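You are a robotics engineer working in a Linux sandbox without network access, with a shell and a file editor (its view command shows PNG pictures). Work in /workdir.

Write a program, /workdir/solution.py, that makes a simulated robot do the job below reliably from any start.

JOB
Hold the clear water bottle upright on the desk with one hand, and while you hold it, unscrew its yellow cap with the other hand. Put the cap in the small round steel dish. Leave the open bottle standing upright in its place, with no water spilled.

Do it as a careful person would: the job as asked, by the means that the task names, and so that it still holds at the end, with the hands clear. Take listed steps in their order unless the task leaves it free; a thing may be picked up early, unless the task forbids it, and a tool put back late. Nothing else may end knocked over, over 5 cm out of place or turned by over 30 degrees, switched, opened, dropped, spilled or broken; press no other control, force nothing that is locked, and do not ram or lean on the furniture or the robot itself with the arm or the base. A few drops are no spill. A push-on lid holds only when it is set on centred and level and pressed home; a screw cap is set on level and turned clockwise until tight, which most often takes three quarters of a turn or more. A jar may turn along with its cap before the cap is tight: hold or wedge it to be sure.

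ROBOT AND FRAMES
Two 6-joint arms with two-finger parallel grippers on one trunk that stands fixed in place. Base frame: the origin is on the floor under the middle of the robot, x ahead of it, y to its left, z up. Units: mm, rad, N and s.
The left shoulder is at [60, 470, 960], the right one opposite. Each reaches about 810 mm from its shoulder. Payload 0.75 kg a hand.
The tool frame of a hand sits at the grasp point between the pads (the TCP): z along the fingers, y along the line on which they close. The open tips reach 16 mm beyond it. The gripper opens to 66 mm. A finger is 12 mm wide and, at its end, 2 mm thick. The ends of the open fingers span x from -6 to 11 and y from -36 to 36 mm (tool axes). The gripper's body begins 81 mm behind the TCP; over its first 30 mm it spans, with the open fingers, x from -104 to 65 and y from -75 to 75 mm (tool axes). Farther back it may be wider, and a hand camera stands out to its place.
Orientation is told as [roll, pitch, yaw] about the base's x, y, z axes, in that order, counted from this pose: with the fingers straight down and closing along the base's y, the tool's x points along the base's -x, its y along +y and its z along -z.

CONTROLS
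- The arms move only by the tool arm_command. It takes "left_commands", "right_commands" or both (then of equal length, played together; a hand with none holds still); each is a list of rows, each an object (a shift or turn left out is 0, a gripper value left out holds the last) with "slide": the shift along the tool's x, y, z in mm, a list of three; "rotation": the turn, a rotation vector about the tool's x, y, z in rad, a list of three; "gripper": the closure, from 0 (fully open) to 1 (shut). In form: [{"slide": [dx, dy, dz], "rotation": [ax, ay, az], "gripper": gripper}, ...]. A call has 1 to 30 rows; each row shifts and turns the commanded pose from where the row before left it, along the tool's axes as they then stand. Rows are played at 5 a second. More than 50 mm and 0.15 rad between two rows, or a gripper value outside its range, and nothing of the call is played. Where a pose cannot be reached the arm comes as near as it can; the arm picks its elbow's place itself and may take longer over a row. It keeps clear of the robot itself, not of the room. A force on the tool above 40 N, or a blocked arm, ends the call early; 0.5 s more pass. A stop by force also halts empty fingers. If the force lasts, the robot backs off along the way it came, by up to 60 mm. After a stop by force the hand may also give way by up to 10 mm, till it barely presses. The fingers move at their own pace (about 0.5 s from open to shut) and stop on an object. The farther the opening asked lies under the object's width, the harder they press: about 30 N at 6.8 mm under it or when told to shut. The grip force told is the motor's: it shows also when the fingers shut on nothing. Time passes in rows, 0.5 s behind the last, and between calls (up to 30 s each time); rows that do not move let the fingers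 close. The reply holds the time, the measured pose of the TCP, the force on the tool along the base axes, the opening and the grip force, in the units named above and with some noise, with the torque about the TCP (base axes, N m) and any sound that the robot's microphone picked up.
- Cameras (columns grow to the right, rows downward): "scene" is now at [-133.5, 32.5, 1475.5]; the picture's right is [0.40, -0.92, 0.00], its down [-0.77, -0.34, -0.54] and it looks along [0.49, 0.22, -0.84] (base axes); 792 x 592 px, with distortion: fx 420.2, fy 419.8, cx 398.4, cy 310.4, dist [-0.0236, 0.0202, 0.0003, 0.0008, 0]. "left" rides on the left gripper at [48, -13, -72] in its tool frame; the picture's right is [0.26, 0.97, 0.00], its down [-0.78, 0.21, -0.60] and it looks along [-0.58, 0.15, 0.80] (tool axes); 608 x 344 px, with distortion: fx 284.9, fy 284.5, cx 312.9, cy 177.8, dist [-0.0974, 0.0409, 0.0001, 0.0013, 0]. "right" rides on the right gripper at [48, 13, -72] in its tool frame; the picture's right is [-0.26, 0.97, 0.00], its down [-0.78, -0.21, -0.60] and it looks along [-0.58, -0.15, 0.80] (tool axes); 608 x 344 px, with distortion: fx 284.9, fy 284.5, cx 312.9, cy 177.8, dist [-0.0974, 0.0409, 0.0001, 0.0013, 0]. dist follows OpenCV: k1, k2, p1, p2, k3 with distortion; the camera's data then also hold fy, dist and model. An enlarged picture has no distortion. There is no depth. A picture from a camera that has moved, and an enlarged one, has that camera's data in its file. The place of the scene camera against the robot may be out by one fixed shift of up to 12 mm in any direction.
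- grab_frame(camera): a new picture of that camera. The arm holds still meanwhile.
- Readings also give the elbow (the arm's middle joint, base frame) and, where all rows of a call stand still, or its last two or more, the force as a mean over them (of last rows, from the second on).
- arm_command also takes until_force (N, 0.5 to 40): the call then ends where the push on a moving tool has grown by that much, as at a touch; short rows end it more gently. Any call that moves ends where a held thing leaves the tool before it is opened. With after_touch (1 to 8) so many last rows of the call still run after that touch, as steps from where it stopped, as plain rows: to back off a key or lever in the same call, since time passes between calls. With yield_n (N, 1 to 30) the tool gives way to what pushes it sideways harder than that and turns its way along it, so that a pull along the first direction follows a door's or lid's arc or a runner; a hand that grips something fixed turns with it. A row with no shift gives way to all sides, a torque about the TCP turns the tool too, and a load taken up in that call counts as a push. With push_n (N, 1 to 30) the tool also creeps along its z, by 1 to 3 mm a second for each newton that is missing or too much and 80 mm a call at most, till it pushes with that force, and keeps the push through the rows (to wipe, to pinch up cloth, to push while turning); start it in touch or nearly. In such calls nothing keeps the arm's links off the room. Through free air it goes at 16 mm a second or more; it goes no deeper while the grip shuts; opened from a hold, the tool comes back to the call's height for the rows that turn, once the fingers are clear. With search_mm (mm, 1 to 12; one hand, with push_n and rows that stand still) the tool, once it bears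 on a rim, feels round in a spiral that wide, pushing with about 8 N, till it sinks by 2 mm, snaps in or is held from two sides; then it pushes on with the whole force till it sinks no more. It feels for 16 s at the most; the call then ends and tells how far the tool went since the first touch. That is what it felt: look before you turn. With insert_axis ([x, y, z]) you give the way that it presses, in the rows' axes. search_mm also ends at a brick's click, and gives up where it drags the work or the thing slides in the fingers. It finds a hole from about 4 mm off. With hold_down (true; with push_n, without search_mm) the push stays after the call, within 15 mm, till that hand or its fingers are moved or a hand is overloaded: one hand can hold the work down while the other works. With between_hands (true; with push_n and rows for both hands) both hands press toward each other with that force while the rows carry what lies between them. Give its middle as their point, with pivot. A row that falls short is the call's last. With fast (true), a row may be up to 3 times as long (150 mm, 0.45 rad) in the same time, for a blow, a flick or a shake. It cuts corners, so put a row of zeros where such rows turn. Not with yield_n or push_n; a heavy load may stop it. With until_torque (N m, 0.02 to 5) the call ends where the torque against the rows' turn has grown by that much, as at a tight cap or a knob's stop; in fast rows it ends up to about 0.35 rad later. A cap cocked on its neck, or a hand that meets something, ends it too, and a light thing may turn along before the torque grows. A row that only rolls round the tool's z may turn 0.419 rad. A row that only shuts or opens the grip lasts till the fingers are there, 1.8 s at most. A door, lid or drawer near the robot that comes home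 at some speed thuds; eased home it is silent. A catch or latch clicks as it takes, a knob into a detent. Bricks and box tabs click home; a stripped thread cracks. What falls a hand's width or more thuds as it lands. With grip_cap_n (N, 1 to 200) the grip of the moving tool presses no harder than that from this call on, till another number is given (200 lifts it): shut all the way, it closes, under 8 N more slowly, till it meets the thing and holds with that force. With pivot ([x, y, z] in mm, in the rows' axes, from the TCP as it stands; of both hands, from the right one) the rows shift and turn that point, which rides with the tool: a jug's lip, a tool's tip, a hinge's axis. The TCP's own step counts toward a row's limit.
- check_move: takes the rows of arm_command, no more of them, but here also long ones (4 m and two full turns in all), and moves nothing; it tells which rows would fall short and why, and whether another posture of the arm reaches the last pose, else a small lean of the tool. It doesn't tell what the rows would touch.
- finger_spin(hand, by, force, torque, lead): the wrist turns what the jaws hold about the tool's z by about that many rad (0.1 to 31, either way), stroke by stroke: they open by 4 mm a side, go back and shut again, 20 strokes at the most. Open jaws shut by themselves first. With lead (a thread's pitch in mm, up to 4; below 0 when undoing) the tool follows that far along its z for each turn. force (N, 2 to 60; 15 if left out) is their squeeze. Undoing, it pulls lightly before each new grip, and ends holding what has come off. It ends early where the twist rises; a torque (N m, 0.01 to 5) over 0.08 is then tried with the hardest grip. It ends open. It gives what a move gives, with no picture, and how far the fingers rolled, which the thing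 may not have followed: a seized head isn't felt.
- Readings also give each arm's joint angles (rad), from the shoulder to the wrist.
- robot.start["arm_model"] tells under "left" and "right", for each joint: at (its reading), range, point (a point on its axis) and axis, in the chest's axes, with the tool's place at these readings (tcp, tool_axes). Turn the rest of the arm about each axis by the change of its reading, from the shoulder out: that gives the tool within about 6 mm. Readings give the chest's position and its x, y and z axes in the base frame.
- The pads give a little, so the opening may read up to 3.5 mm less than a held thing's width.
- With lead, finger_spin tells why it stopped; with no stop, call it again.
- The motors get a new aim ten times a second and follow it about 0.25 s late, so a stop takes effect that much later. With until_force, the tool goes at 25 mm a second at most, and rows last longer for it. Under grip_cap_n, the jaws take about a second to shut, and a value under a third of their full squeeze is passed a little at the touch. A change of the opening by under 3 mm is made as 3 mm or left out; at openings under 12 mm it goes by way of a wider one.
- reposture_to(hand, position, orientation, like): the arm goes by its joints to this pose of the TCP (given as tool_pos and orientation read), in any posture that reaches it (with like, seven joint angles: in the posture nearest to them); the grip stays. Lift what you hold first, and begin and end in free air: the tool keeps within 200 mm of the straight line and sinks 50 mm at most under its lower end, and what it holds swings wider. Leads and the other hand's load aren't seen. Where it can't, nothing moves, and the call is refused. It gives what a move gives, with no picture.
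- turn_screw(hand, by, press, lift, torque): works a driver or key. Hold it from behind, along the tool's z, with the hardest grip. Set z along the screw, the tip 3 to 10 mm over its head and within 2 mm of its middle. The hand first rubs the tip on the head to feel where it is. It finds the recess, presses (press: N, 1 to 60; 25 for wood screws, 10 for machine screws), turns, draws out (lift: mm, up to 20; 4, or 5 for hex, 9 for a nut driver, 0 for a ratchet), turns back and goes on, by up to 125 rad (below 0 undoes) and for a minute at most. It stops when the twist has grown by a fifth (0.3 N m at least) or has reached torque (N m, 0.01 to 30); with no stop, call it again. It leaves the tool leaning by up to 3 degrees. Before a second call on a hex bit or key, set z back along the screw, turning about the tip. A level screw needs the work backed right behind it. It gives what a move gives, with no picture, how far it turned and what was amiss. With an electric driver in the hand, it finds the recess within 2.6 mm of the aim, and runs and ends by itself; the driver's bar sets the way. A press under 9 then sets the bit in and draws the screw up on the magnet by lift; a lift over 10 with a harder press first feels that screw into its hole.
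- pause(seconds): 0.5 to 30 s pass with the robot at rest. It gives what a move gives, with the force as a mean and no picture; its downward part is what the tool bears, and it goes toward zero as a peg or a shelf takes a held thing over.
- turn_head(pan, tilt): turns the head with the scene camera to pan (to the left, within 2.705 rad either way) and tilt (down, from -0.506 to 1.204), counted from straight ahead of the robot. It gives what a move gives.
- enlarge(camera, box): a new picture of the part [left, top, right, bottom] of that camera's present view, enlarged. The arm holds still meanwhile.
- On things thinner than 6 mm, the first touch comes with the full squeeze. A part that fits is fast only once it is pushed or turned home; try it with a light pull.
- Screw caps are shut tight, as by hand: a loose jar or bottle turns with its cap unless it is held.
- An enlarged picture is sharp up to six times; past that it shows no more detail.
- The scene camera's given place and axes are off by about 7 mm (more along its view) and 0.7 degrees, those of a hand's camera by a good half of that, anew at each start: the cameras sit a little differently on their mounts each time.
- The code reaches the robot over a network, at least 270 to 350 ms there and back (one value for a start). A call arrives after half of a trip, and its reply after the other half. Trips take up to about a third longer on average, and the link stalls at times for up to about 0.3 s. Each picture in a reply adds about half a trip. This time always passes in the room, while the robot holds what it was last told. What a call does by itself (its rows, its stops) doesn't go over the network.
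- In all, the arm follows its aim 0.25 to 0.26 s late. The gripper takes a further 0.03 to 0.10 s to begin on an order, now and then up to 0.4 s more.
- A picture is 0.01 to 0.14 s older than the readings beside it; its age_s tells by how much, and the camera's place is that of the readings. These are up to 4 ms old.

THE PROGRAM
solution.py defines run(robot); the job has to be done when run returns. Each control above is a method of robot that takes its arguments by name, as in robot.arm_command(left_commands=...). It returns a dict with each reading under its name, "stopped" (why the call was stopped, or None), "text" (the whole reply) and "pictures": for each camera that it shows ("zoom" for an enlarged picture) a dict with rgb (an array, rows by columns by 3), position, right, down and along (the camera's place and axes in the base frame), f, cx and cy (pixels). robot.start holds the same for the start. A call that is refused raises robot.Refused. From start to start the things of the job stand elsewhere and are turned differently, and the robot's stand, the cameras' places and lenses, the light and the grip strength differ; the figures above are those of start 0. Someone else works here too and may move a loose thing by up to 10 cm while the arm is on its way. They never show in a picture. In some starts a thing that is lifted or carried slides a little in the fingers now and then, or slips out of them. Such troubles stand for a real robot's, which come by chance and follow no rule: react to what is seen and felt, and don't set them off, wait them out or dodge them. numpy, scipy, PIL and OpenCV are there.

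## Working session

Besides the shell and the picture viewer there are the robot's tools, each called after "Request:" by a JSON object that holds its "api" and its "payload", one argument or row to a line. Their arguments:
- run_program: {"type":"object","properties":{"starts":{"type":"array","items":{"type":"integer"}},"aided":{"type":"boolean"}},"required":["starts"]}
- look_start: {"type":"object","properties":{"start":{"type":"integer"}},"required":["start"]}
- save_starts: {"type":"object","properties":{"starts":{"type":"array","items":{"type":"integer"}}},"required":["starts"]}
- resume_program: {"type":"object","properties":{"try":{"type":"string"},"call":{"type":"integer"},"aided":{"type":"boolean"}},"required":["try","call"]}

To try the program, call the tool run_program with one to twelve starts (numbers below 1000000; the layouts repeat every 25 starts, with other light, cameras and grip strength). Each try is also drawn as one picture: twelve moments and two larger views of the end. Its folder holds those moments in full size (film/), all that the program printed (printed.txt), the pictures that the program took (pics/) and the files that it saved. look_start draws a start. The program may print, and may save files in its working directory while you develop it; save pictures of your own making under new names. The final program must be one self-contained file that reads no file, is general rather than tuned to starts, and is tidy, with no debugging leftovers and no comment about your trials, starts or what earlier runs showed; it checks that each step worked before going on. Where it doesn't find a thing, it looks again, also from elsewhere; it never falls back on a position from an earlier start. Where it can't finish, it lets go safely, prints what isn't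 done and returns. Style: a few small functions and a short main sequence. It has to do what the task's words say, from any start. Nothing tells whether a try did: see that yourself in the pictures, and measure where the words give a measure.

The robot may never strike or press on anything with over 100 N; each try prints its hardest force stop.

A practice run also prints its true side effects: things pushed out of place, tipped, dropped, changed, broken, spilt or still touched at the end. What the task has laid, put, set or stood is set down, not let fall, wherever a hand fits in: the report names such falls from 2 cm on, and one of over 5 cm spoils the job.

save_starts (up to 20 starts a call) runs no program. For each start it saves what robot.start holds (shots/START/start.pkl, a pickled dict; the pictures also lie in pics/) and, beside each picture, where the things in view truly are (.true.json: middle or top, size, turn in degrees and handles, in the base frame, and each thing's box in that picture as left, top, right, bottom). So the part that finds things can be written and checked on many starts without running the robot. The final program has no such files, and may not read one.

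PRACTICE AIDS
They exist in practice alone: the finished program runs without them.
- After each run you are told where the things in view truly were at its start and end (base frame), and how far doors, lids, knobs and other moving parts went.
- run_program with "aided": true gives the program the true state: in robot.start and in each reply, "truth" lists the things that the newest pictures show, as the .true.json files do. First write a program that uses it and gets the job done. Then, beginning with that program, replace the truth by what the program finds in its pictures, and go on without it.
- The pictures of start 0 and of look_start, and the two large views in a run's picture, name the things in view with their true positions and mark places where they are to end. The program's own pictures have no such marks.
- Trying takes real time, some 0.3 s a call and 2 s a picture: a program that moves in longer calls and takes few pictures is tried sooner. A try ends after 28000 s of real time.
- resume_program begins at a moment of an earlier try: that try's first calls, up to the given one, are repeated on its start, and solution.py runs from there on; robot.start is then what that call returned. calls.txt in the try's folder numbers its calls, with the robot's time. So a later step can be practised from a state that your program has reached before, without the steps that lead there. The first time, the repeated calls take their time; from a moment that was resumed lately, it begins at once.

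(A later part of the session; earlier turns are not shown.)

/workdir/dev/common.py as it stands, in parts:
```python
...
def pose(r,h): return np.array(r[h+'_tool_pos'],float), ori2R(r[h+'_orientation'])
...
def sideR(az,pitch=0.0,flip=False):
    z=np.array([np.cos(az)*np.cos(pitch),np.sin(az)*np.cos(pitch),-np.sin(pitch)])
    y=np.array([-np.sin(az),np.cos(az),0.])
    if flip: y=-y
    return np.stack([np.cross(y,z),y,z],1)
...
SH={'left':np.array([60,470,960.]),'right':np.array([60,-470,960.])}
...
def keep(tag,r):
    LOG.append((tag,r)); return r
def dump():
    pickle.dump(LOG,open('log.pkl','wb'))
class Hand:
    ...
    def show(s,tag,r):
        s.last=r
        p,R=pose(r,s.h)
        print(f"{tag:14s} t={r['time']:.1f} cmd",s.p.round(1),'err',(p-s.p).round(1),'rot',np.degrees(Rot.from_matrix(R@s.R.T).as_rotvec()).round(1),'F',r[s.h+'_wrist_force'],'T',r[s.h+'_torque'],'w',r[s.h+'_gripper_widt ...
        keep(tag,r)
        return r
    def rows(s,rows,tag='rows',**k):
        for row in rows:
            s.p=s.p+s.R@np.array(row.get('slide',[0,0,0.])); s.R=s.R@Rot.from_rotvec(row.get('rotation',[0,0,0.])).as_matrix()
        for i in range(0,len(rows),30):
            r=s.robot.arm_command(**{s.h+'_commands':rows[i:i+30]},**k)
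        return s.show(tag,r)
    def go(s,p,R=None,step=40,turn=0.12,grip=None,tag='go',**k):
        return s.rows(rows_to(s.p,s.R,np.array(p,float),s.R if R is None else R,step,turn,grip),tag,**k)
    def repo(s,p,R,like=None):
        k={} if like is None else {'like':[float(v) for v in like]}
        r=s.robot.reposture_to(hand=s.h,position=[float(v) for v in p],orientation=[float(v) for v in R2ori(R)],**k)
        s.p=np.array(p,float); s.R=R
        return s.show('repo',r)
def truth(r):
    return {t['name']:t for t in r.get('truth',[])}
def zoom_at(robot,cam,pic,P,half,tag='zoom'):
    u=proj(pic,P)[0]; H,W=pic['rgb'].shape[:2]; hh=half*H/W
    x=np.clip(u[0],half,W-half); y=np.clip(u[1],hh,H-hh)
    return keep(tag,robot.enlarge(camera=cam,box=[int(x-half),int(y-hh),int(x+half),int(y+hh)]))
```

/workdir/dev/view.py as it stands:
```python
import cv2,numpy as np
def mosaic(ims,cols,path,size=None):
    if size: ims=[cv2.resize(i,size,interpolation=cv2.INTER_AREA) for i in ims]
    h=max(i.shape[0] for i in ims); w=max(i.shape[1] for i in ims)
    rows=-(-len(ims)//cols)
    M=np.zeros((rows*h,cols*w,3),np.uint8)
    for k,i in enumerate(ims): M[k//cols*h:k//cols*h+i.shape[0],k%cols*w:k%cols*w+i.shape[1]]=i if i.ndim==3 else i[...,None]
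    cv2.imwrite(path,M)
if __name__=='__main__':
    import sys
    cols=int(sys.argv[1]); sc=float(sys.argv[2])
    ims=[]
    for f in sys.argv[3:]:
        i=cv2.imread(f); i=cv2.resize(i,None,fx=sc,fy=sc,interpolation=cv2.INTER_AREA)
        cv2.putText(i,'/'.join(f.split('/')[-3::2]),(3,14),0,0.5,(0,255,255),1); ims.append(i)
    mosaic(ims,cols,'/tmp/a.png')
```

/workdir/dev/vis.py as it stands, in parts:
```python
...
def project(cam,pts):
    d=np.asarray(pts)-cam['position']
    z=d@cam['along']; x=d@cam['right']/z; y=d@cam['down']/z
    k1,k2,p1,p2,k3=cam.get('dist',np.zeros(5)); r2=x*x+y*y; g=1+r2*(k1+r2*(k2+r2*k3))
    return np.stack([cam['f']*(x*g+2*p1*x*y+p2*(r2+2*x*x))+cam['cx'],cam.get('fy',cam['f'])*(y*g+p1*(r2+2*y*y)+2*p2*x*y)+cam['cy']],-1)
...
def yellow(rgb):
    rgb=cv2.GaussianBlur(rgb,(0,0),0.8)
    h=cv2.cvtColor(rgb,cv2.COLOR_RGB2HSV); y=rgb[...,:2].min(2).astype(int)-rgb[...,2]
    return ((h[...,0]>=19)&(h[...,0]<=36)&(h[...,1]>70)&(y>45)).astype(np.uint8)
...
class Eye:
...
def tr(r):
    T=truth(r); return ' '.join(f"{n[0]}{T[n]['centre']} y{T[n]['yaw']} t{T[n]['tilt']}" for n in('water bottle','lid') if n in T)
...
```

View /tmp/a.png

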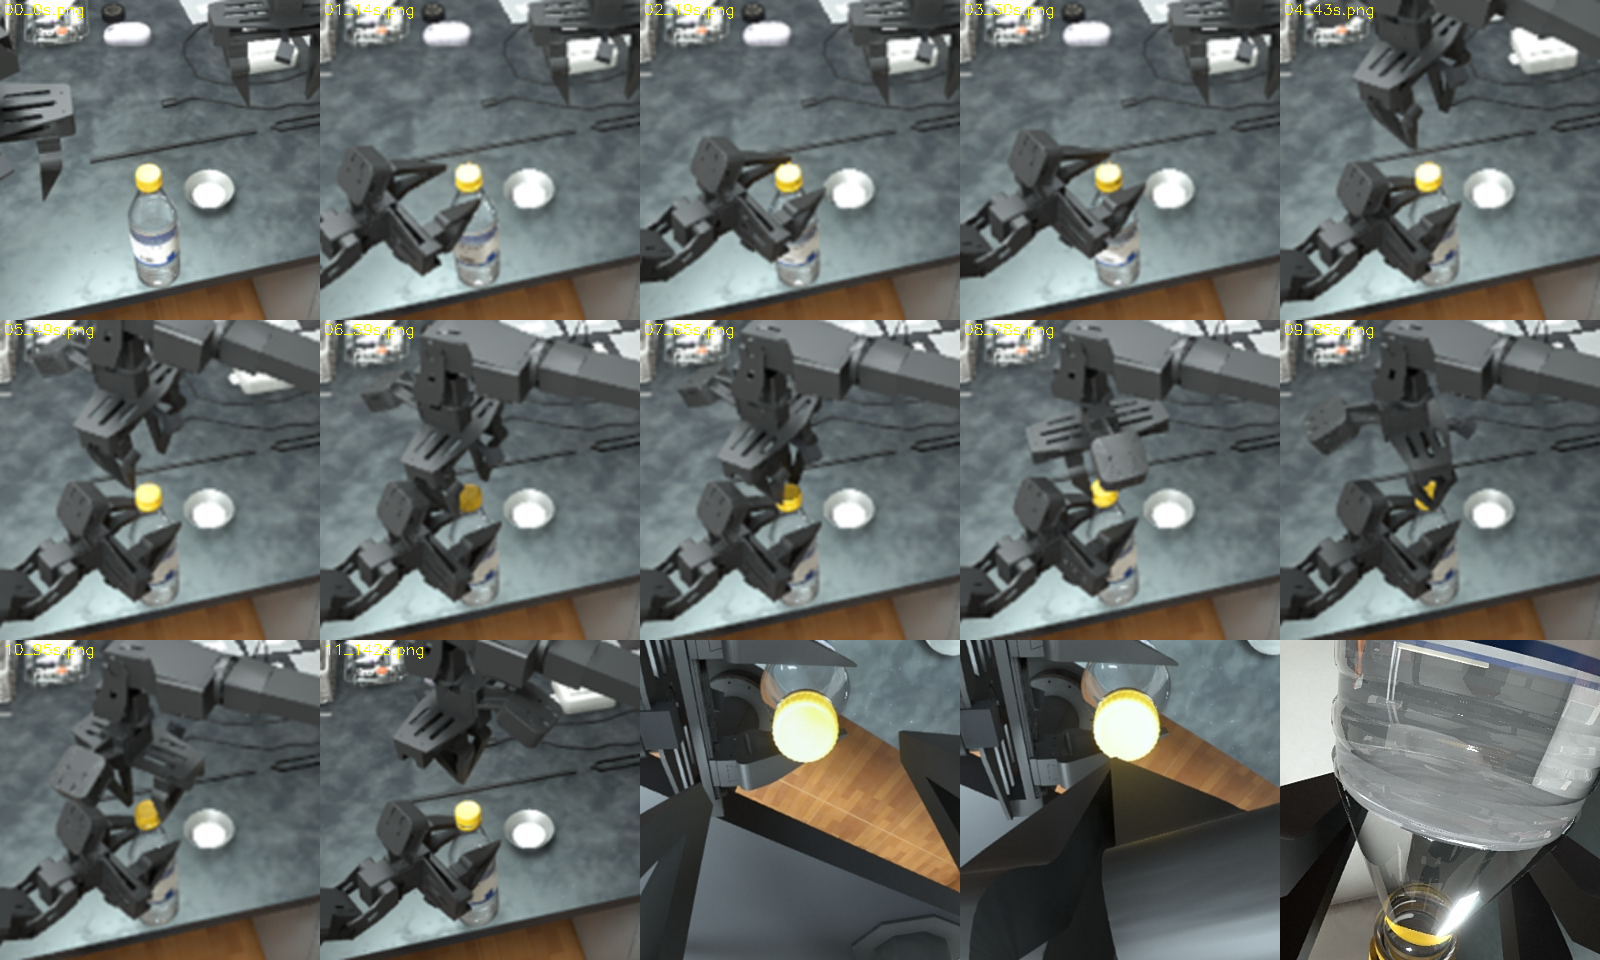

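```bash
cd /workdir; sed -i "s/'q',r\[s.h+'_joint angles'\],//" dev/common.py; cat dev/common.py dev/vis.py > solution.py; cat >> solution.py <<'E'
def run(robot):
    T=Hand(robot,'right')
    T.rows([{'gripper':0.2}]*2)
    T.rows([{'rotation':[0,0,0.4]}]*13)
    print(tr(keep('r',robot.grab_frame(camera='right'))))
    T.rows([{'gripper':1}]*3)
    for i in range(7):
        r=T.rows([{'rotation':[0,0,-0.2],'slide':[0,0,-0.1]}]*4); print('   left',r['left_tool_pos'],r['left_wrist_force'])
        print(tr(keep('r',robot.grab_frame(camera='right'))))
    for i in range(8):
        r=T.rows([{'slide':[0,0,-3]}]*2); print('   left',r['left_tool_pos'],r['left_wrist_force'])
        print(tr(keep('r',robot.grab_frame(camera='right'))))
    keep('r',robot.grab_frame(camera='left'))
    keep('r',robot.grab_frame(camera='scene'))
    dump()
E
```

```text
(no output)
```

Request:
{"api": "resume_program", "payload": {
  "try": "006_start8",
  "call": 68,
  "aided": true
}}

```text
start 8: the program ran to its end; ended at 117 s after 36 calls; force stops 0; side effects: water bottle is still touched; water bottle/cap is still touched; picture: runs/008_start8/film.png
truly, at the start (base frame, mm): water bottle middle [361.0, -73.0, 856.0], turned 119.0 degrees; lid middle [361.0, -73.0, 960.0], turned 119.0 degrees; steel screw dish middle [480.0, -180.0, 760.0], turned -90.0 degrees; new sealing strip length middle [600.0, -234.0, 753.0], turned to -0.0 degrees (shut 0.0, open 50.0); new sealing strip length middle [600.0, -192.0, 753.0], turned to 0.0 degrees (shut 0.0, open 50.0); new sealing strip length middle [600.0, -276.0, 753.0], turned to -0.0 degrees (shut 0.0, open 50.0); new sealing strip middle [600.0, -150.0, 754.0], turned -90.0 degrees; new sealing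 strip length middle [600.0, -108.0, 753.0], turned to 0.0 degrees (shut 0.0, open 50.0); new sealing strip length middle [600.0, -66.0, 753.0], turned to -0.0 degrees (shut 0.0, open 50.0); new sealing strip length middle [600.0, -24.0, 753.0], turned to -0.0 degrees (shut 0.0, open 50.0)
truly, at the end (base frame, mm): water bottle middle [362.0, -73.0, 857.0], turned 119.0 degrees; lid middle [362.0, -74.0, 1014.0], turned -143.0 degrees; steel screw dish middle [480.0, -180.0, 760.0], turned -90.0 degrees; new sealing strip length middle [600.0, -66.0, 753.0], turned to -0.0 degrees (shut 0.0, open 50.0); new sealing strip length middle [600.0, -24.0, 753.0], turned to -0.0 degrees (shut 0.0, open 50.0); new sealing strip middle [600.0, -150.0, 754.0], turned -90.0 degrees; new sealing strip length middle [600.0, -192.0, 753.0], turned to 0.0 degrees (shut 0.0, open 50.0); new sealing strip length middle [600.0, -234.0, 753.0], turned to -0.0 degrees (shut 0.0, open 50.0); new sealing strip length middle [600.0, -276.0, 753.0], turned to -0.0 degrees (shut 0.0, open 50.0)
truly, parts that move: new sealing strip length turns from 0 (shut) to 50 (open) degrees: -0 at the start, -0 to -0 on the way, -0 at the end; new sealing strip length turns from 0 (shut) to 50 (open) degrees: 0 at the start, 0 to 0 on the way, 0 at the end; new sealing strip length turns from 0 (shut) to 50 (open) degrees: -0 at the start, -0 to -0 on the way, -0 at the end; new sealing strip length turns from 0 (shut) to 50 (open) degrees: 0 at the start, 0 to 0 on the way, 0 at the end; new sealing strip length turns from 0 (shut) to 50 (open) degrees: -0 at the start, -0 to -0 on the way, -0 at the end; new sealing strip length turns from 0 (shut) to 50 (open) degrees: -0 at the start, -0 to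 -0 on the way, -0 at the end
33.3  
   left [370.2, -83.3, 916.6] [-0.7, 2.9, 4.4]
w[363.0, -72.0, 857.0] y119.0 t1 l[365.0, -72.0, 964.0] y170.0 t2
rows           t=101.2 cmd [362.3 -65.4 977.5] err [ 3.8 -1.   0.1] rot [ 0.3 -0.4 -0.6] F [-12.1, -17.3, -6.7] T [0.23, -0.29, 0.0] w 30.2 32.9  
   left [369.0, -84.3, 916.6] [-0.7, 2.0, 4.1]
w[362.0, -73.0, 857.0] y119.0 t1 l[363.0, -73.0, 965.0] y-144.0 t2
rows           t=103.0 cmd [362.3 -65.3 983.5] err [ 3.1 -1.2 -3.1] rot [ 0.3 -0.3 -0.2] F [-10.0, -13.0, -7.5] T [0.2, -0.23, -0.04] w 30.2 32.8  
   left [369.0, -84.4, 916.6] [-0.1, 2.6, 4.3]
w[362.0, -73.0, 857.0] y119.0 t1 l[363.0, -73.0, 968.0] y-143.0 t2
rows           t=104.7 cmd [362.4 -65.2 989.5] err [ 2.8 -1.1 -3.8] rot [ 0.3 -0.3 -0.1] F [-10.3, -14.0, -7.2] T [0.22, -0.24, -0.06] w 30.2 32.6  
   left [369.0, -84.4, 916.6] [-0.5, 0.7, 3.4]
w[362.0, -73.0, 857.0] y119.0 t1 l[362.0, -74.0, 973.0] y-143.0 t2
rows           t=106.5 cmd [362.4 -65.1 995.5] err [ 3.  -0.6 -3.9] rot [ 0.3 -0.4 -0. ] F [-11.3, -14.8, -7.2] T [0.23, -0.22, -0.04] w 30.2 33.1  
   left [369.0, -84.4, 916.6] [-0.3, 0.6, 4.6]
w[362.0, -73.0, 857.0] y119.0 t1 l[363.0, -73.0, 979.0] y-143.0 t2
rows           t=108.3 cmd [ 362.4  -65.1 1001.5] err [ 3.1 -0.8 -2.8] rot [ 0.4 -0.3 -0. ] F [-11.7, -17.1, -7.8] T [0.2, -0.24, 0.01] w 30.2 33.4  
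   left [369.0, -84.4, 916.6] [-0.7, 2.1, 4.6]
w[362.0, -73.0, 857.0] y119.0 t1 l[363.0, -73.0, 986.0] y-143.0 t2
rows           t=110.0 cmd [ 362.5  -65.  1007.5] err [ 2.4 -1.6 -3.1] rot [ 0.3 -0.3 -0. ] F [-11.9, -14.9, -9.0] T [0.22, -0.2, -0.04] w 30.2 33.5  
   left [369.0, -84.4, 916.6] [-0.5, 1.1, 4.5]
w[362.0, -73.0, 857.0] y119.0 t1 l[362.0, -74.0, 992.0] y-143.0 t2
rows           t=111.8 cmd [ 362.5  -64.9 1013.5] err [ 2.6 -1.2 -0.1] rot [ 0.6 -0.5 -0. ] F [-13.9, -18.9, -8.9] T [0.22, -0.24, -0.02] w 30.2 33.3  
   left [369.0, -84.4, 916.6] [-1.3, 1.6, 4.5]
w[362.0, -73.0, 857.0] y119.0 t1 l[363.0, -73.0, 1001.0] y-143.0 t2
rows           t=113.5 cmd [ 362.5  -64.8 1019.5] err [ 2.3 -1.4  0.1] rot [ 0.7 -0.5 -0. ] F [-14.7, -18.9, -9.2] T [0.21, -0.26, -0.02] w 30.2 33.1  
   left [369.0, -84.4, 916.6] [-1.2, 0.9, 4.8]
w[362.0, -73.0, 857.0] y119.0 t1 l[362.0, -74.0, 1007.0] y-143.0 t2
rows           t=115.3 cmd [ 362.5  -64.7 1025.5] err [ 2.1 -2.1  0.3] rot [ 0.7 -0.5  0.1] F [-15.1, -20.0, -10.0] T [0.21, -0.23, -0.06] w 30.2 32.4  
   left [368.9, -84.4, 916.6] [-0.9, 1.9, 4.1]
w[362.0, -73.0, 857.0] y119.0 t1 l[362.0, -74.0, 1014.0] y-143.0 t2
```

```bash
cd /workdir; cut -c1-260 runs/008_start8/printed.txt; python3 dev/view.py 3 0.8 $(ls runs/008_start8/pics/*png | tail -6)
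```

```text
rows           t=80.2 cmd [362.3 -65.4 974.7] err [ 1.4 -0.2  0.2] rot [ 0.2 -0.1 -0. ] F [-4.4, -4.6, -0.7] T [-0.29, 0.13, -0.04] w 52.4 0.0  
rows           t=83.8 cmd [362.3 -65.4 974.7] err [ 3.8  0.7 -0.3] rot [ 0.6 -0.5  0.3] F [-3.7, -4.2, -1.5] T [0.26, -0.07, 0.02] w 52.4 0.1  
w[363.0, -73.0, 857.0] y119.0 t1 l[364.0, -73.0, 962.0] y-104.0 t1
rows           t=86.3 cmd [362.3 -65.4 974.7] err [ 3.   1.2 -0.2] rot [ 0.6 -0.5  0.1] F [-0.4, -1.0, 2.1] T [-0.13, -0.09, 0.0] w 30.2 33.4  
rows           t=88.0 cmd [362.3 -65.4 975.1] err [0.9 1.8 0.2] rot [ 0.5 -0.3 -0.4] F [-10.8, -11.5, -0.4] T [0.25, -0.37, -0.08] w 30.2 32.6  
   left [370.4, -83.3, 916.5] [1.9, 0.5, 4.0]
w[363.0, -72.0, 857.0] y119.0 t1 l[366.0, -72.0, 962.0] y-58.0 t1
rows           t=90.3 cmd [362.3 -65.4 975.5] err [ 0.2 -0.   0.3] rot [ 0.1 -0.1 -0.2] F [-8.3, -8.5, 0.4] T [-0.27, -0.05, -0.07] w 30.2 33.2  
   left [371.7, -82.7, 916.3] [1.0, 1.0, 3.5]
w[364.0, -72.0, 857.0] y120.0 t2 l[367.0, -72.0, 963.0] y-12.0 t2
rows           t=92.6 cmd [362.3 -65.4 975.9] err [ 2.4 -1.8  0.5] rot [ 0.1 -0.3 -0.5] F [-6.4, -7.9, 0.8] T [-0.15, 0.04, -0.08] w 30.2 33.1  
   left [373.1, -82.0, 916.8] [0.6, 2.1, 4.8]
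w[365.0, -72.0, 857.0] y120.0 t2 l[369.0, -70.0, 964.0] y33.0 t2
rows           t=94.7 cmd [362.3 -65.4 976.3] err [ 5.1 -3.5  0.1] rot [ 0.1 -0.4 -0.8] F [-8.3, -12.8, -1.4] T [-0.17, 0.21, -0.06] w 30.2 33.4  
   left [373.3, -81.8, 916.9] [0.9, 4.2, 5.0]
w[365.0, -71.0, 857.0] y120.0 t2 l[370.0, -70.0, 964.0] y79.0 t2
rows           t=96.9 cmd [362.3 -65.4 976.7] err [ 6.6 -3.9 -0.5] rot [ 0.  -0.6 -0.9] F [2.4, -1.3, 3.9] T [-0.35, 0.02, -0.03] w 30.2 32.7  
   left [372.3, -82.5, 916.8] [-0.2, 3.1, 3.8]
w[365.0, -72.0, 857.0] y120.0 t2 l[368.0, -71.0, 964.0] y125.0 t2
rows           t=99.1 cmd [362.3 -65.4 977.1] err [ 6.  -2.7 -1. ] rot [ 0.3 -0.6 -0.6] F [-7.0, -10.2, -2.1] T [0.17, -0.33, -0.04] w 30.2 33.3  
   left [370.2, -83.3, 916.6] [-0.7, 2.9, 4.4]
w[363.0, -72.0, 857.0] y119.0 t1 l[365.0, -72.0, 964.0] y170.0 t2
rows           t=101.2 cmd [362.3 -65.4 977.5] err [ 3.8 -1.   0.1] rot [ 0.3 -0.4 -0.6] F [-12.1, -17.3, -6.7] T [0.23, -0.29, 0.0] w 30.2 32.9  
   left [369.0, -84.3, 916.6] [-0.7, 2.0, 4.1]
w[362.0, -73.0, 857.0] y119.0 t1 l[363.0, -73.0, 965.0] y-144.0 t2
rows           t=103.0 cmd [362.3 -65.3 983.5] err [ 3.1 -1.2 -3.1] rot [ 0.3 -0.3 -0.2] F [-10.0, -13.0, -7.5] T [0.2, -0.23, -0.04] w 30.2 32.8  
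   left [369.0, -84.4, 916.6] [-0.1, 2.6, 4.3]
w[362.0, -73.0, 857.0] y119.0 t1 l[363.0, -73.0, 968.0] y-143.0 t2
rows           t=104.7 cmd [362.4 -65.2 989.5] err [ 2.8 -1.1 -3.8] rot [ 0.3 -0.3 -0.1] F [-10.3, -14.0, -7.2] T [0.22, -0.24, -0.06] w 30.2 32.6  
   left [369.0, -84.4, 916.6] [-0.5, 0.7, 3.4]
w[362.0, -73.0, 857.0] y119.0 t1 l[362.0, -74.0, 973.0] y-143.0 t2
rows           t=106.5 cmd [362.4 -65.1 995.5] err [ 3.  -0.6 -3.9] rot [ 0.3 -0.4 -0. ] F [-11.3, -14.8, -7.2] T [0.23, -0.22, -0.04] w 30.2 33.1  
   left [369.0, -84.4, 916.6] [-0.3, 0.6, 4.6]
w[362.0, -73.0, 857.0] y119.0 t1 l[363.0, -73.0, 979.0] y-143.0 t2
rows           t=108.3 cmd [ 362.4  -65.1 1001.5] err [ 3.1 -0.8 -2.8] rot [ 0.4 -0.3 -0. ] F [-11.7, -17.1, -7.8] T [0.2, -0.24, 0.01] w 30.2 33.4  
   left [369.0, -84.4, 916.6] [-0.7, 2.1, 4.6]
w[362.0, -73.0, 857.0] y119.0 t1 l[363.0, -73.0, 986.0] y-143.0 t2
rows           t=110.0 cmd [ 362.5  -65.  1007.5] err [ 2.4 -1.6 -3.1] rot [ 0.3 -0.3 -0. ] F [-11.9, -14.9, -9.0] T [0.22, -0.2, -0.04] w 30.2 33.5  
   left [369.0, -84.4, 916.6] [-0.5, 1.1, 4.5]
w[362.0, -73.0, 857.0] y119.0 t1 l[362.0, -74.0, 992.0] y-143.0 t2
rows           t=111.8 cmd [ 362.5  -64.9 1013.5] err [ 2.6 -1.2 -0.1] rot [ 0.6 -0.5 -0. ] F [-13.9, -18.9, -8.9] T [0.22, -0.24, -0.02] w 30.2 33.3  
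   left [369.0, -84.4, 916.6] [-1.3, 1.6, 4.5]
w[362.0, -73.0, 857.0] y119.0 t1 l[363.0, -73.0, 1001.0] y-143.0 t2
rows           t=113.5 cmd [ 362.5  -64.8 1019.5] err [ 2.3 -1.4  0.1] rot [ 0.7 -0.5 -0. ] F [-14.7, -18.9, -9.2] T [0.21, -0.26, -0.02] w 30.2 33.1  
   left [369.0, -84.4, 916.6] [-1.2, 0.9, 4.8]
w[362.0, -73.0, 857.0] y119.0 t1 l[362.0, -74.0, 1007.0] y-143.0 t2
rows           t=115.3 cmd [ 362.5  -64.7 1025.5] err [ 2.1 -2.1  0.3] rot [ 0.7 -0.5  0.1] F [-15.1, -20.0, -10.0] T [0.21, -0.23, -0.06] w 30.2 32.4  
   left [368.9, -84.4, 916.6] [-0.9, 1.9, 4.1]
w[362.0, -73.0, 857.0] y119.0 t1 l[362.0, -74.0, 1014.0] y-143.0 t2
```

View /tmp/a.png

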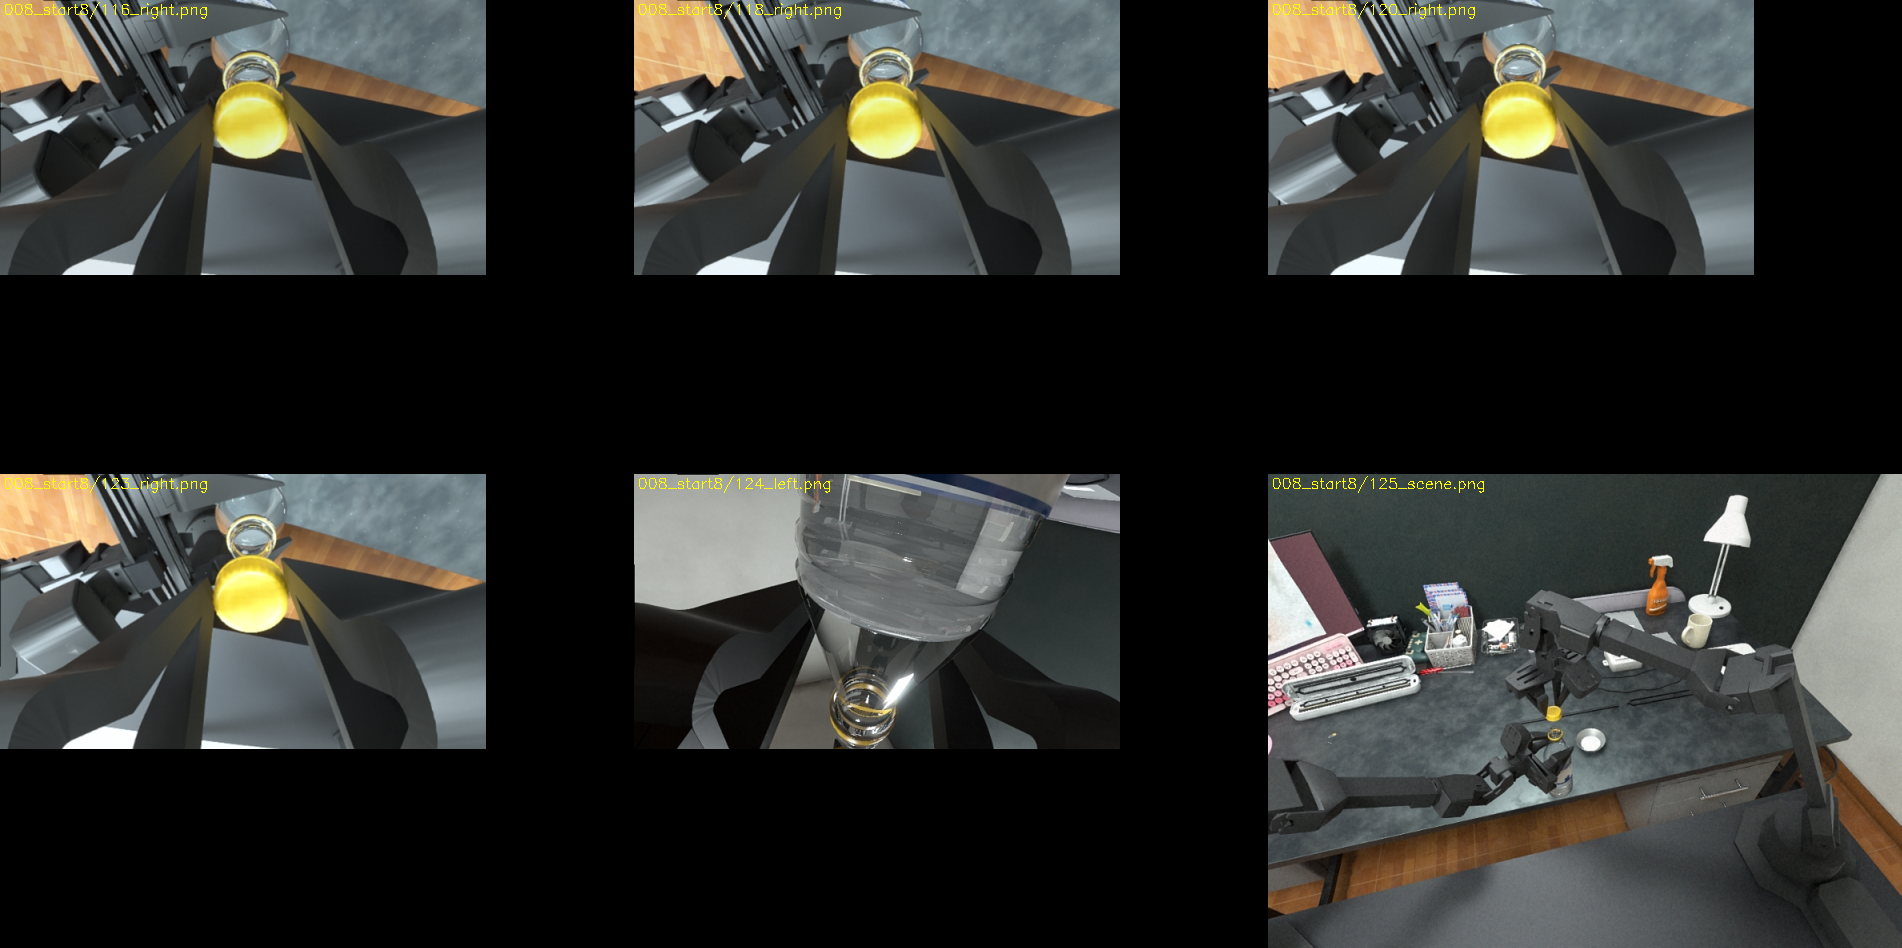

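```bash
cd /workdir; cat > /tmp/c.py <<'E'
import sys,json; sys.path.insert(0,'dev')
from common import *
from view import *
exec(open('dev/vis.py').read())
def fk(h,q):
    s=1 if h=='right' else -1
    A=Rot.from_euler('ZY',[s*q[0],q[1]]).as_matrix(); B=A@Rot.from_euler('Y',q[3]).as_matrix(); R=B@Rot.from_euler('ZYZ',[s*q[4],q[5],s*q[6]]).as_matrix()
    e=SH[h]+A@[60,0,300]; w=e+B@[0,0,300]; return w+R@[0,0,200],R,e,w
E=[]
for f in('006','005'):
  for t,r in pickle.load(open(f'runs/{f}_start8/log.pkl','rb')):
    if 'time' in r:
        for h in('left','right'):
            p,R,e,w=fk(h,r[h+'_joint angles']); P,RR=pose(r,h); E.append(np.r_[P-p,R.T@(P-p),1000*Rot.from_matrix(R.T@RR).as_rotvec()])
E=np.array(E); print(E.mean(0),E.std(0))
crops=[]
for i in range(40):
    s=pickle.load(open(f'shots/{i}/start.pkl','rb')); p=s['pictures']['scene']
    T={t['name']:t for t in json.load(open(f'shots/{i}/pics/000_scene.true.json'))['things']}
    u=project(p,np.array(T['lid']['centre'])); m=yellow(p['rgb']); n,lab,st,c=cv2.connectedComponentsWithStats(m)
    k=1+np.argmin(np.linalg.norm(c[1:]-u,axis=1)); hsv=cv2.cvtColor(p['rgb'],cv2.COLOR_RGB2HSV)[lab==k]
    d=np.linalg.norm(np.array(T['lid']['centre'])-p['position'])
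    print(i,round(p['f']),(c[k]-u).round(0),'area mm2',round(st[k,4]*(d/p['f'])**2),np.percentile(hsv[:,0],[5,50,95]),np.percentile(hsv[:,1],[5,50]),'others',[(int(st[j,4]),int(np.median(cv2.cvtColor(p['rgb'],cv2.COLOR_RGB2HSV)[lab==j][:,0]))) for j in range(1,n) if j!=k and st[j,4]>60][:6], [t['centre'] for n_,t in T.items() if n_=='new sealing strip'])
E
python3 /tmp/c.py
```

```text
[-0.173  0.131  0.252  0.079 -0.102 -0.49   0.07  -0.63   0.145] [0.307 0.521 0.361 0.328 0.364 0.33  1.026 1.125 1.361]
0 420 [-4.  9.] area mm2 688 [22. 25. 30.] [ 73. 151.] others [(169, 32)] []
1 342 [-4.  8.] area mm2 1009 [22. 24. 30.] [ 73. 129.] others [(103, 32)] []
2 430 [-1. 14.] area mm2 426 [28. 31. 35.] [ 98. 151.] others [(69, 20), (322, 20), (69, 19), (154, 19), (211, 20), (598, 19)] []
3 392 [-2.  5.] area mm2 1044 [22. 25. 30.] [ 84.7 136. ] others [(112, 33)] []
4 392 [-9. 11.] area mm2 1028 [25. 28. 30.] [ 77.05 114.5 ] others [(95, 35)] []
5 412 [1. 5.] area mm2 644 [23. 28. 30.] [ 72. 147.] others [(120, 34)] []
6 433 [-8.  4.] area mm2 946 [19. 23. 27.] [ 91.  142.5] others [(123, 30)] [[650.0, -150.0, 754.0]]
7 322 [2. 3.] area mm2 1012 [19. 21. 22.] [135.15 188.  ] others [(93, 30)] []
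8 442 [1. 6.] area mm2 520 [23. 25. 29.] [ 74.  151.5] others [(84, 33)] [[600.0, -150.0, 754.0]]
9 315 [4. 6.] area mm2 954 [23. 25. 30.] [ 76. 125.] others [(75, 34)] [[600.0, -100.0, 754.0]]
10 329 [ 1. -1.] area mm2 915 [25. 29. 32.] [ 82. 134.] others [] [[600.0, -100.0, 754.0]]
11 333 [-4.  2.] area mm2 1110 [21. 27. 30.] [ 90.35 138.  ] others [(85, 31)] [[650.0, -200.0, 754.0]]
12 379 [ 5. 13.] area mm2 640 [23. 24. 30.] [ 71.3 147. ] others [(105, 33)] []
13 415 [ 4. 11.] area mm2 572 [22. 25. 30.] [ 70.  159.5] others [(133, 32)] []
14 323 [10.  1.] area mm2 947 [21. 23. 24.] [111. 179.] others [] []
15 401 [0. 3.] area mm2 910 [21. 26. 28.] [ 86.2 128. ] others [(114, 32)] []
16 434 [-1.  7.] area mm2 976 [22.85 27.   32.  ] [ 72. 131.] others [(172, 32)] [[600.0, -150.0, 754.0]]
17 324 [3. 1.] area mm2 1011 [21. 24. 30.] [ 78.2 125. ] others [] [[600.0, -200.0, 754.0]]
18 410 [-1.  8.] area mm2 957 [21. 24. 25.] [100.7 157. ] others [] [[550.0, -150.0, 754.0]]
19 362 [-2. 11.] area mm2 564 [22. 25. 27.] [ 73.2 147. ] others [(102, 32)] []
20 378 [-5.  4.] area mm2 737 [22.  23.5 30. ] [ 75.  130.5] others [(81, 34)] []
21 335 [-1.  5.] area mm2 922 [22. 25. 29.] [ 77.5 124. ] others [(74, 34)] []
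22 322 [-6. -2.] area mm2 594 [24. 24. 29.] [ 80.1 147.5] others [] []
23 377 [1. 6.] area mm2 522 [21. 24. 28.] [ 84.2 150. ] others [(94, 32)] [[600.0, -100.0, 754.0]]
24 376 [-2.  3.] area mm2 1131 [23. 27. 31.] [ 79.  119.5] others [(123, 33)] [[600.0, -100.0, 754.0]]
25 387 [-3. 11.] area mm2 493 [21. 24. 28.] [ 76. 142.] others [(104, 30)] []
26 351 [0. 4.] area mm2 528 [23.  25.5 30. ] [ 89.35 139.  ] others [(86, 31)] []
27 413 [-6.  6.] area mm2 701 [22. 25. 30.] [ 71.15 148.5 ] others [(126, 33)] []
28 438 [-2.  4.] area mm2 788 [22. 24. 30.] [ 79.  145.5] others [(131, 33)] []
29 325 [-4.  5.] area mm2 1251 [22. 26. 30.] [108.5 150. ] others [(181, 33)] []
30 365 [ 1. -2.] area mm2 750 [21. 22. 30.] [ 72.  135.5] others [(94, 32)] []
31 319 [-5.  2.] area mm2 1002 [20. 25. 28.] [ 86.95 124.  ] others [] []
32 319 [-0.  5.] area mm2 1124 [20. 24. 30.] [ 81.95 125.  ] others [] [[600.0, -150.0, 754.0]]
33 322 [4. 4.] area mm2 1040 [24. 26. 28.] [100.3 152. ] others [(67, 35)] []
34 326 [-2.  3.] area mm2 986 [20. 25. 29.] [ 93.  129.5] others [(78, 31)] []
35 352 [-1. -1.] area mm2 1119 [22. 26. 29.] [ 95.6 145. ] others [(78, 32)] [[600.0, -100.0, 754.0]]
36 421 [4. 0.] area mm2 1042 [19.2 24.  30. ] [ 80.2 134. ] others [] []
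37 325 [-6.  4.] area mm2 969 [23. 25. 27.] [ 99. 156.] others [(76, 33)] []
38 418 [-1. 14.] area mm2 572 [20. 23. 25.] [ 76.  148.5] others [(176, 29)] []
39 386 [-4.  7.] area mm2 913 [21. 25. 31.] [ 82. 120.] others [(81, 32)] [[600.0, -100.0, 754.0]]
```

```bash
cd /workdir; cat dev/common.py dev/vis.py > solution.py; cat >> solution.py <<'E'
def run(robot):
    s=robot.start; keep('start',s)
    L=Hand(robot,'left'); T=Hand(robot,'right'); EL=Eye(robot,'left'); ER=Eye(robot,'right')
    L.go([250,400,1100.],sideR(0,np.pi/2))
    r=robot.turn_head(pan=0,tilt=0.85); print(r['text']); print(r['pictures'].keys())
    sc=keep('scene',robot.grab_frame(camera='scene'))['pictures']['scene']
    for yaw in (0,1.57):
        T.go([330,-200,1100.],sideR(yaw,np.pi/2))
        r=zoom_at(robot,'scene',sc,np.array([330,-200,1200.]),200)
    d=np.array(truth(s)['steel screw dish']['centre'])
    zoom_at(robot,'scene',sc,d,66)
    L.repo(np.array([250,130,1150.]),sideR(-1.1,0.5))
    for yaw in (0.45,2.0):
        T.go([380,-170,1100.],sideR(yaw,np.pi/2))
        keep('l',robot.grab_frame(camera='left'))
    T.go([d[0]+30,d[1]-30,1060.],sideR(2.3,np.pi/2-.2))
    for z in (950,880):
        T.go([d[0]+20,d[1]-20,z],sideR(2.3,np.pi/2))
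        r=keep('r',robot.grab_frame(camera='right'))
        zoom_at(robot,'right',r['pictures']['right'],d,140)
    dump()
E
```

```text
(no output)
```

Request:
{"api": "run_program", "payload": {
  "starts": [2],
  "aided": true
}}

```text
start 2: the program crashed; ended at 12 s after 7 calls; force stops 0; side effects: none; picture: runs/009_start2/film.png
truly, at the start (base frame, mm): water bottle middle [419.0, 162.0, 856.0], turned 106.0 degrees; lid middle [419.0, 162.0, 960.0], turned 106.0 degrees; new foam gasket middle [652.0, -430.0, 753.0], turned -90.0 degrees
truly, at the end (base frame, mm): water bottle middle [419.0, 162.0, 856.0], turned 106.0 degrees; lid middle [419.0, 162.0, 960.0], turned 106.0 degrees; steel screw dish middle [530.0, -130.0, 760.0], turned -90.0 degrees
calib left [-0.7  3.  -1.6] 0.6591971045131099
calib right [ 2.   0.9 -5.3] 0.647025618547648
go             t=2.4 cmd [ 250.  400. 1100.] err [ 7.6 -1.1 -1.2] rot [0.1 0.1 0.1] F [10.7, -3.6, 6.6] T [-0.19, -0.3, -0.03] w 66.0 0.1  
time: 4.0
left_tool_pos: [256.0, 398.9, 1098.0]
left_orientation: [0.004, 0.003, 0.0]
left_wrist_force: [11.5, -4.1, 7.3]
left_torque: [-0.04, -0.07, -0.05]
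left_gripper_width: 66.0
left_gripper_force: 0.2
left_joint angles: [0.351, -0.485, 0.0, 1.908, -0.002, 1.726, 0.349]
left_elbow: [-22.1, 500.0, 1252.9]
right_tool_pos: [395.9, -469.5, 1036.3]
right_orientation: [0.002, 0.009, 0.003]
right_wrist_force: [1.5, -1.1, 1.9]
right_torque: [0.05, 0.33, 0.0]
right_gripper_width: 66.0
right_gripper_force: 0.0
right_joint angles: [0.002, -0.068, 0.0, 1.73, 0.002, 1.489, -0.003]
right_elbow: [98.9, -470.0, 1263.1]
chest position: [0.0, -0.0, 960.0]
chest axes: [[1.0, 0.0, 0.0], [0.0, 1.0, 0.0], [0.0, 0.0, 1.0]]
head pan, tilt: [0.0, 0.85]
dict_keys([])
go             t=7.0 cmd [ 330. -200. 1100.] err [-1.7 -1.9 -0.4] rot [-0.4 -0.1  0.2] F [-10.5, -12.1, -9.2] T [0.16, 0.04, 0.04] w 66.0 0.0  
go             t=11.2 cmd [ 330. -200. 1100.] err [-1.3 -0.7  0.3] rot [-0.4 -0.2 -0.2] F [-7.9, -7.5, -4.5] T [-0.03, -0.01, -0.05] w 66.0 0.0  
Traceback (most recent call last):
  File "solution.py", line 174, in run
    d=np.array(truth(s)['steel screw dish']['centre'])
               ~~~~~~~~^^^^^^^^^^^^^^^^^^^^
KeyError: 'steel screw dish'
```

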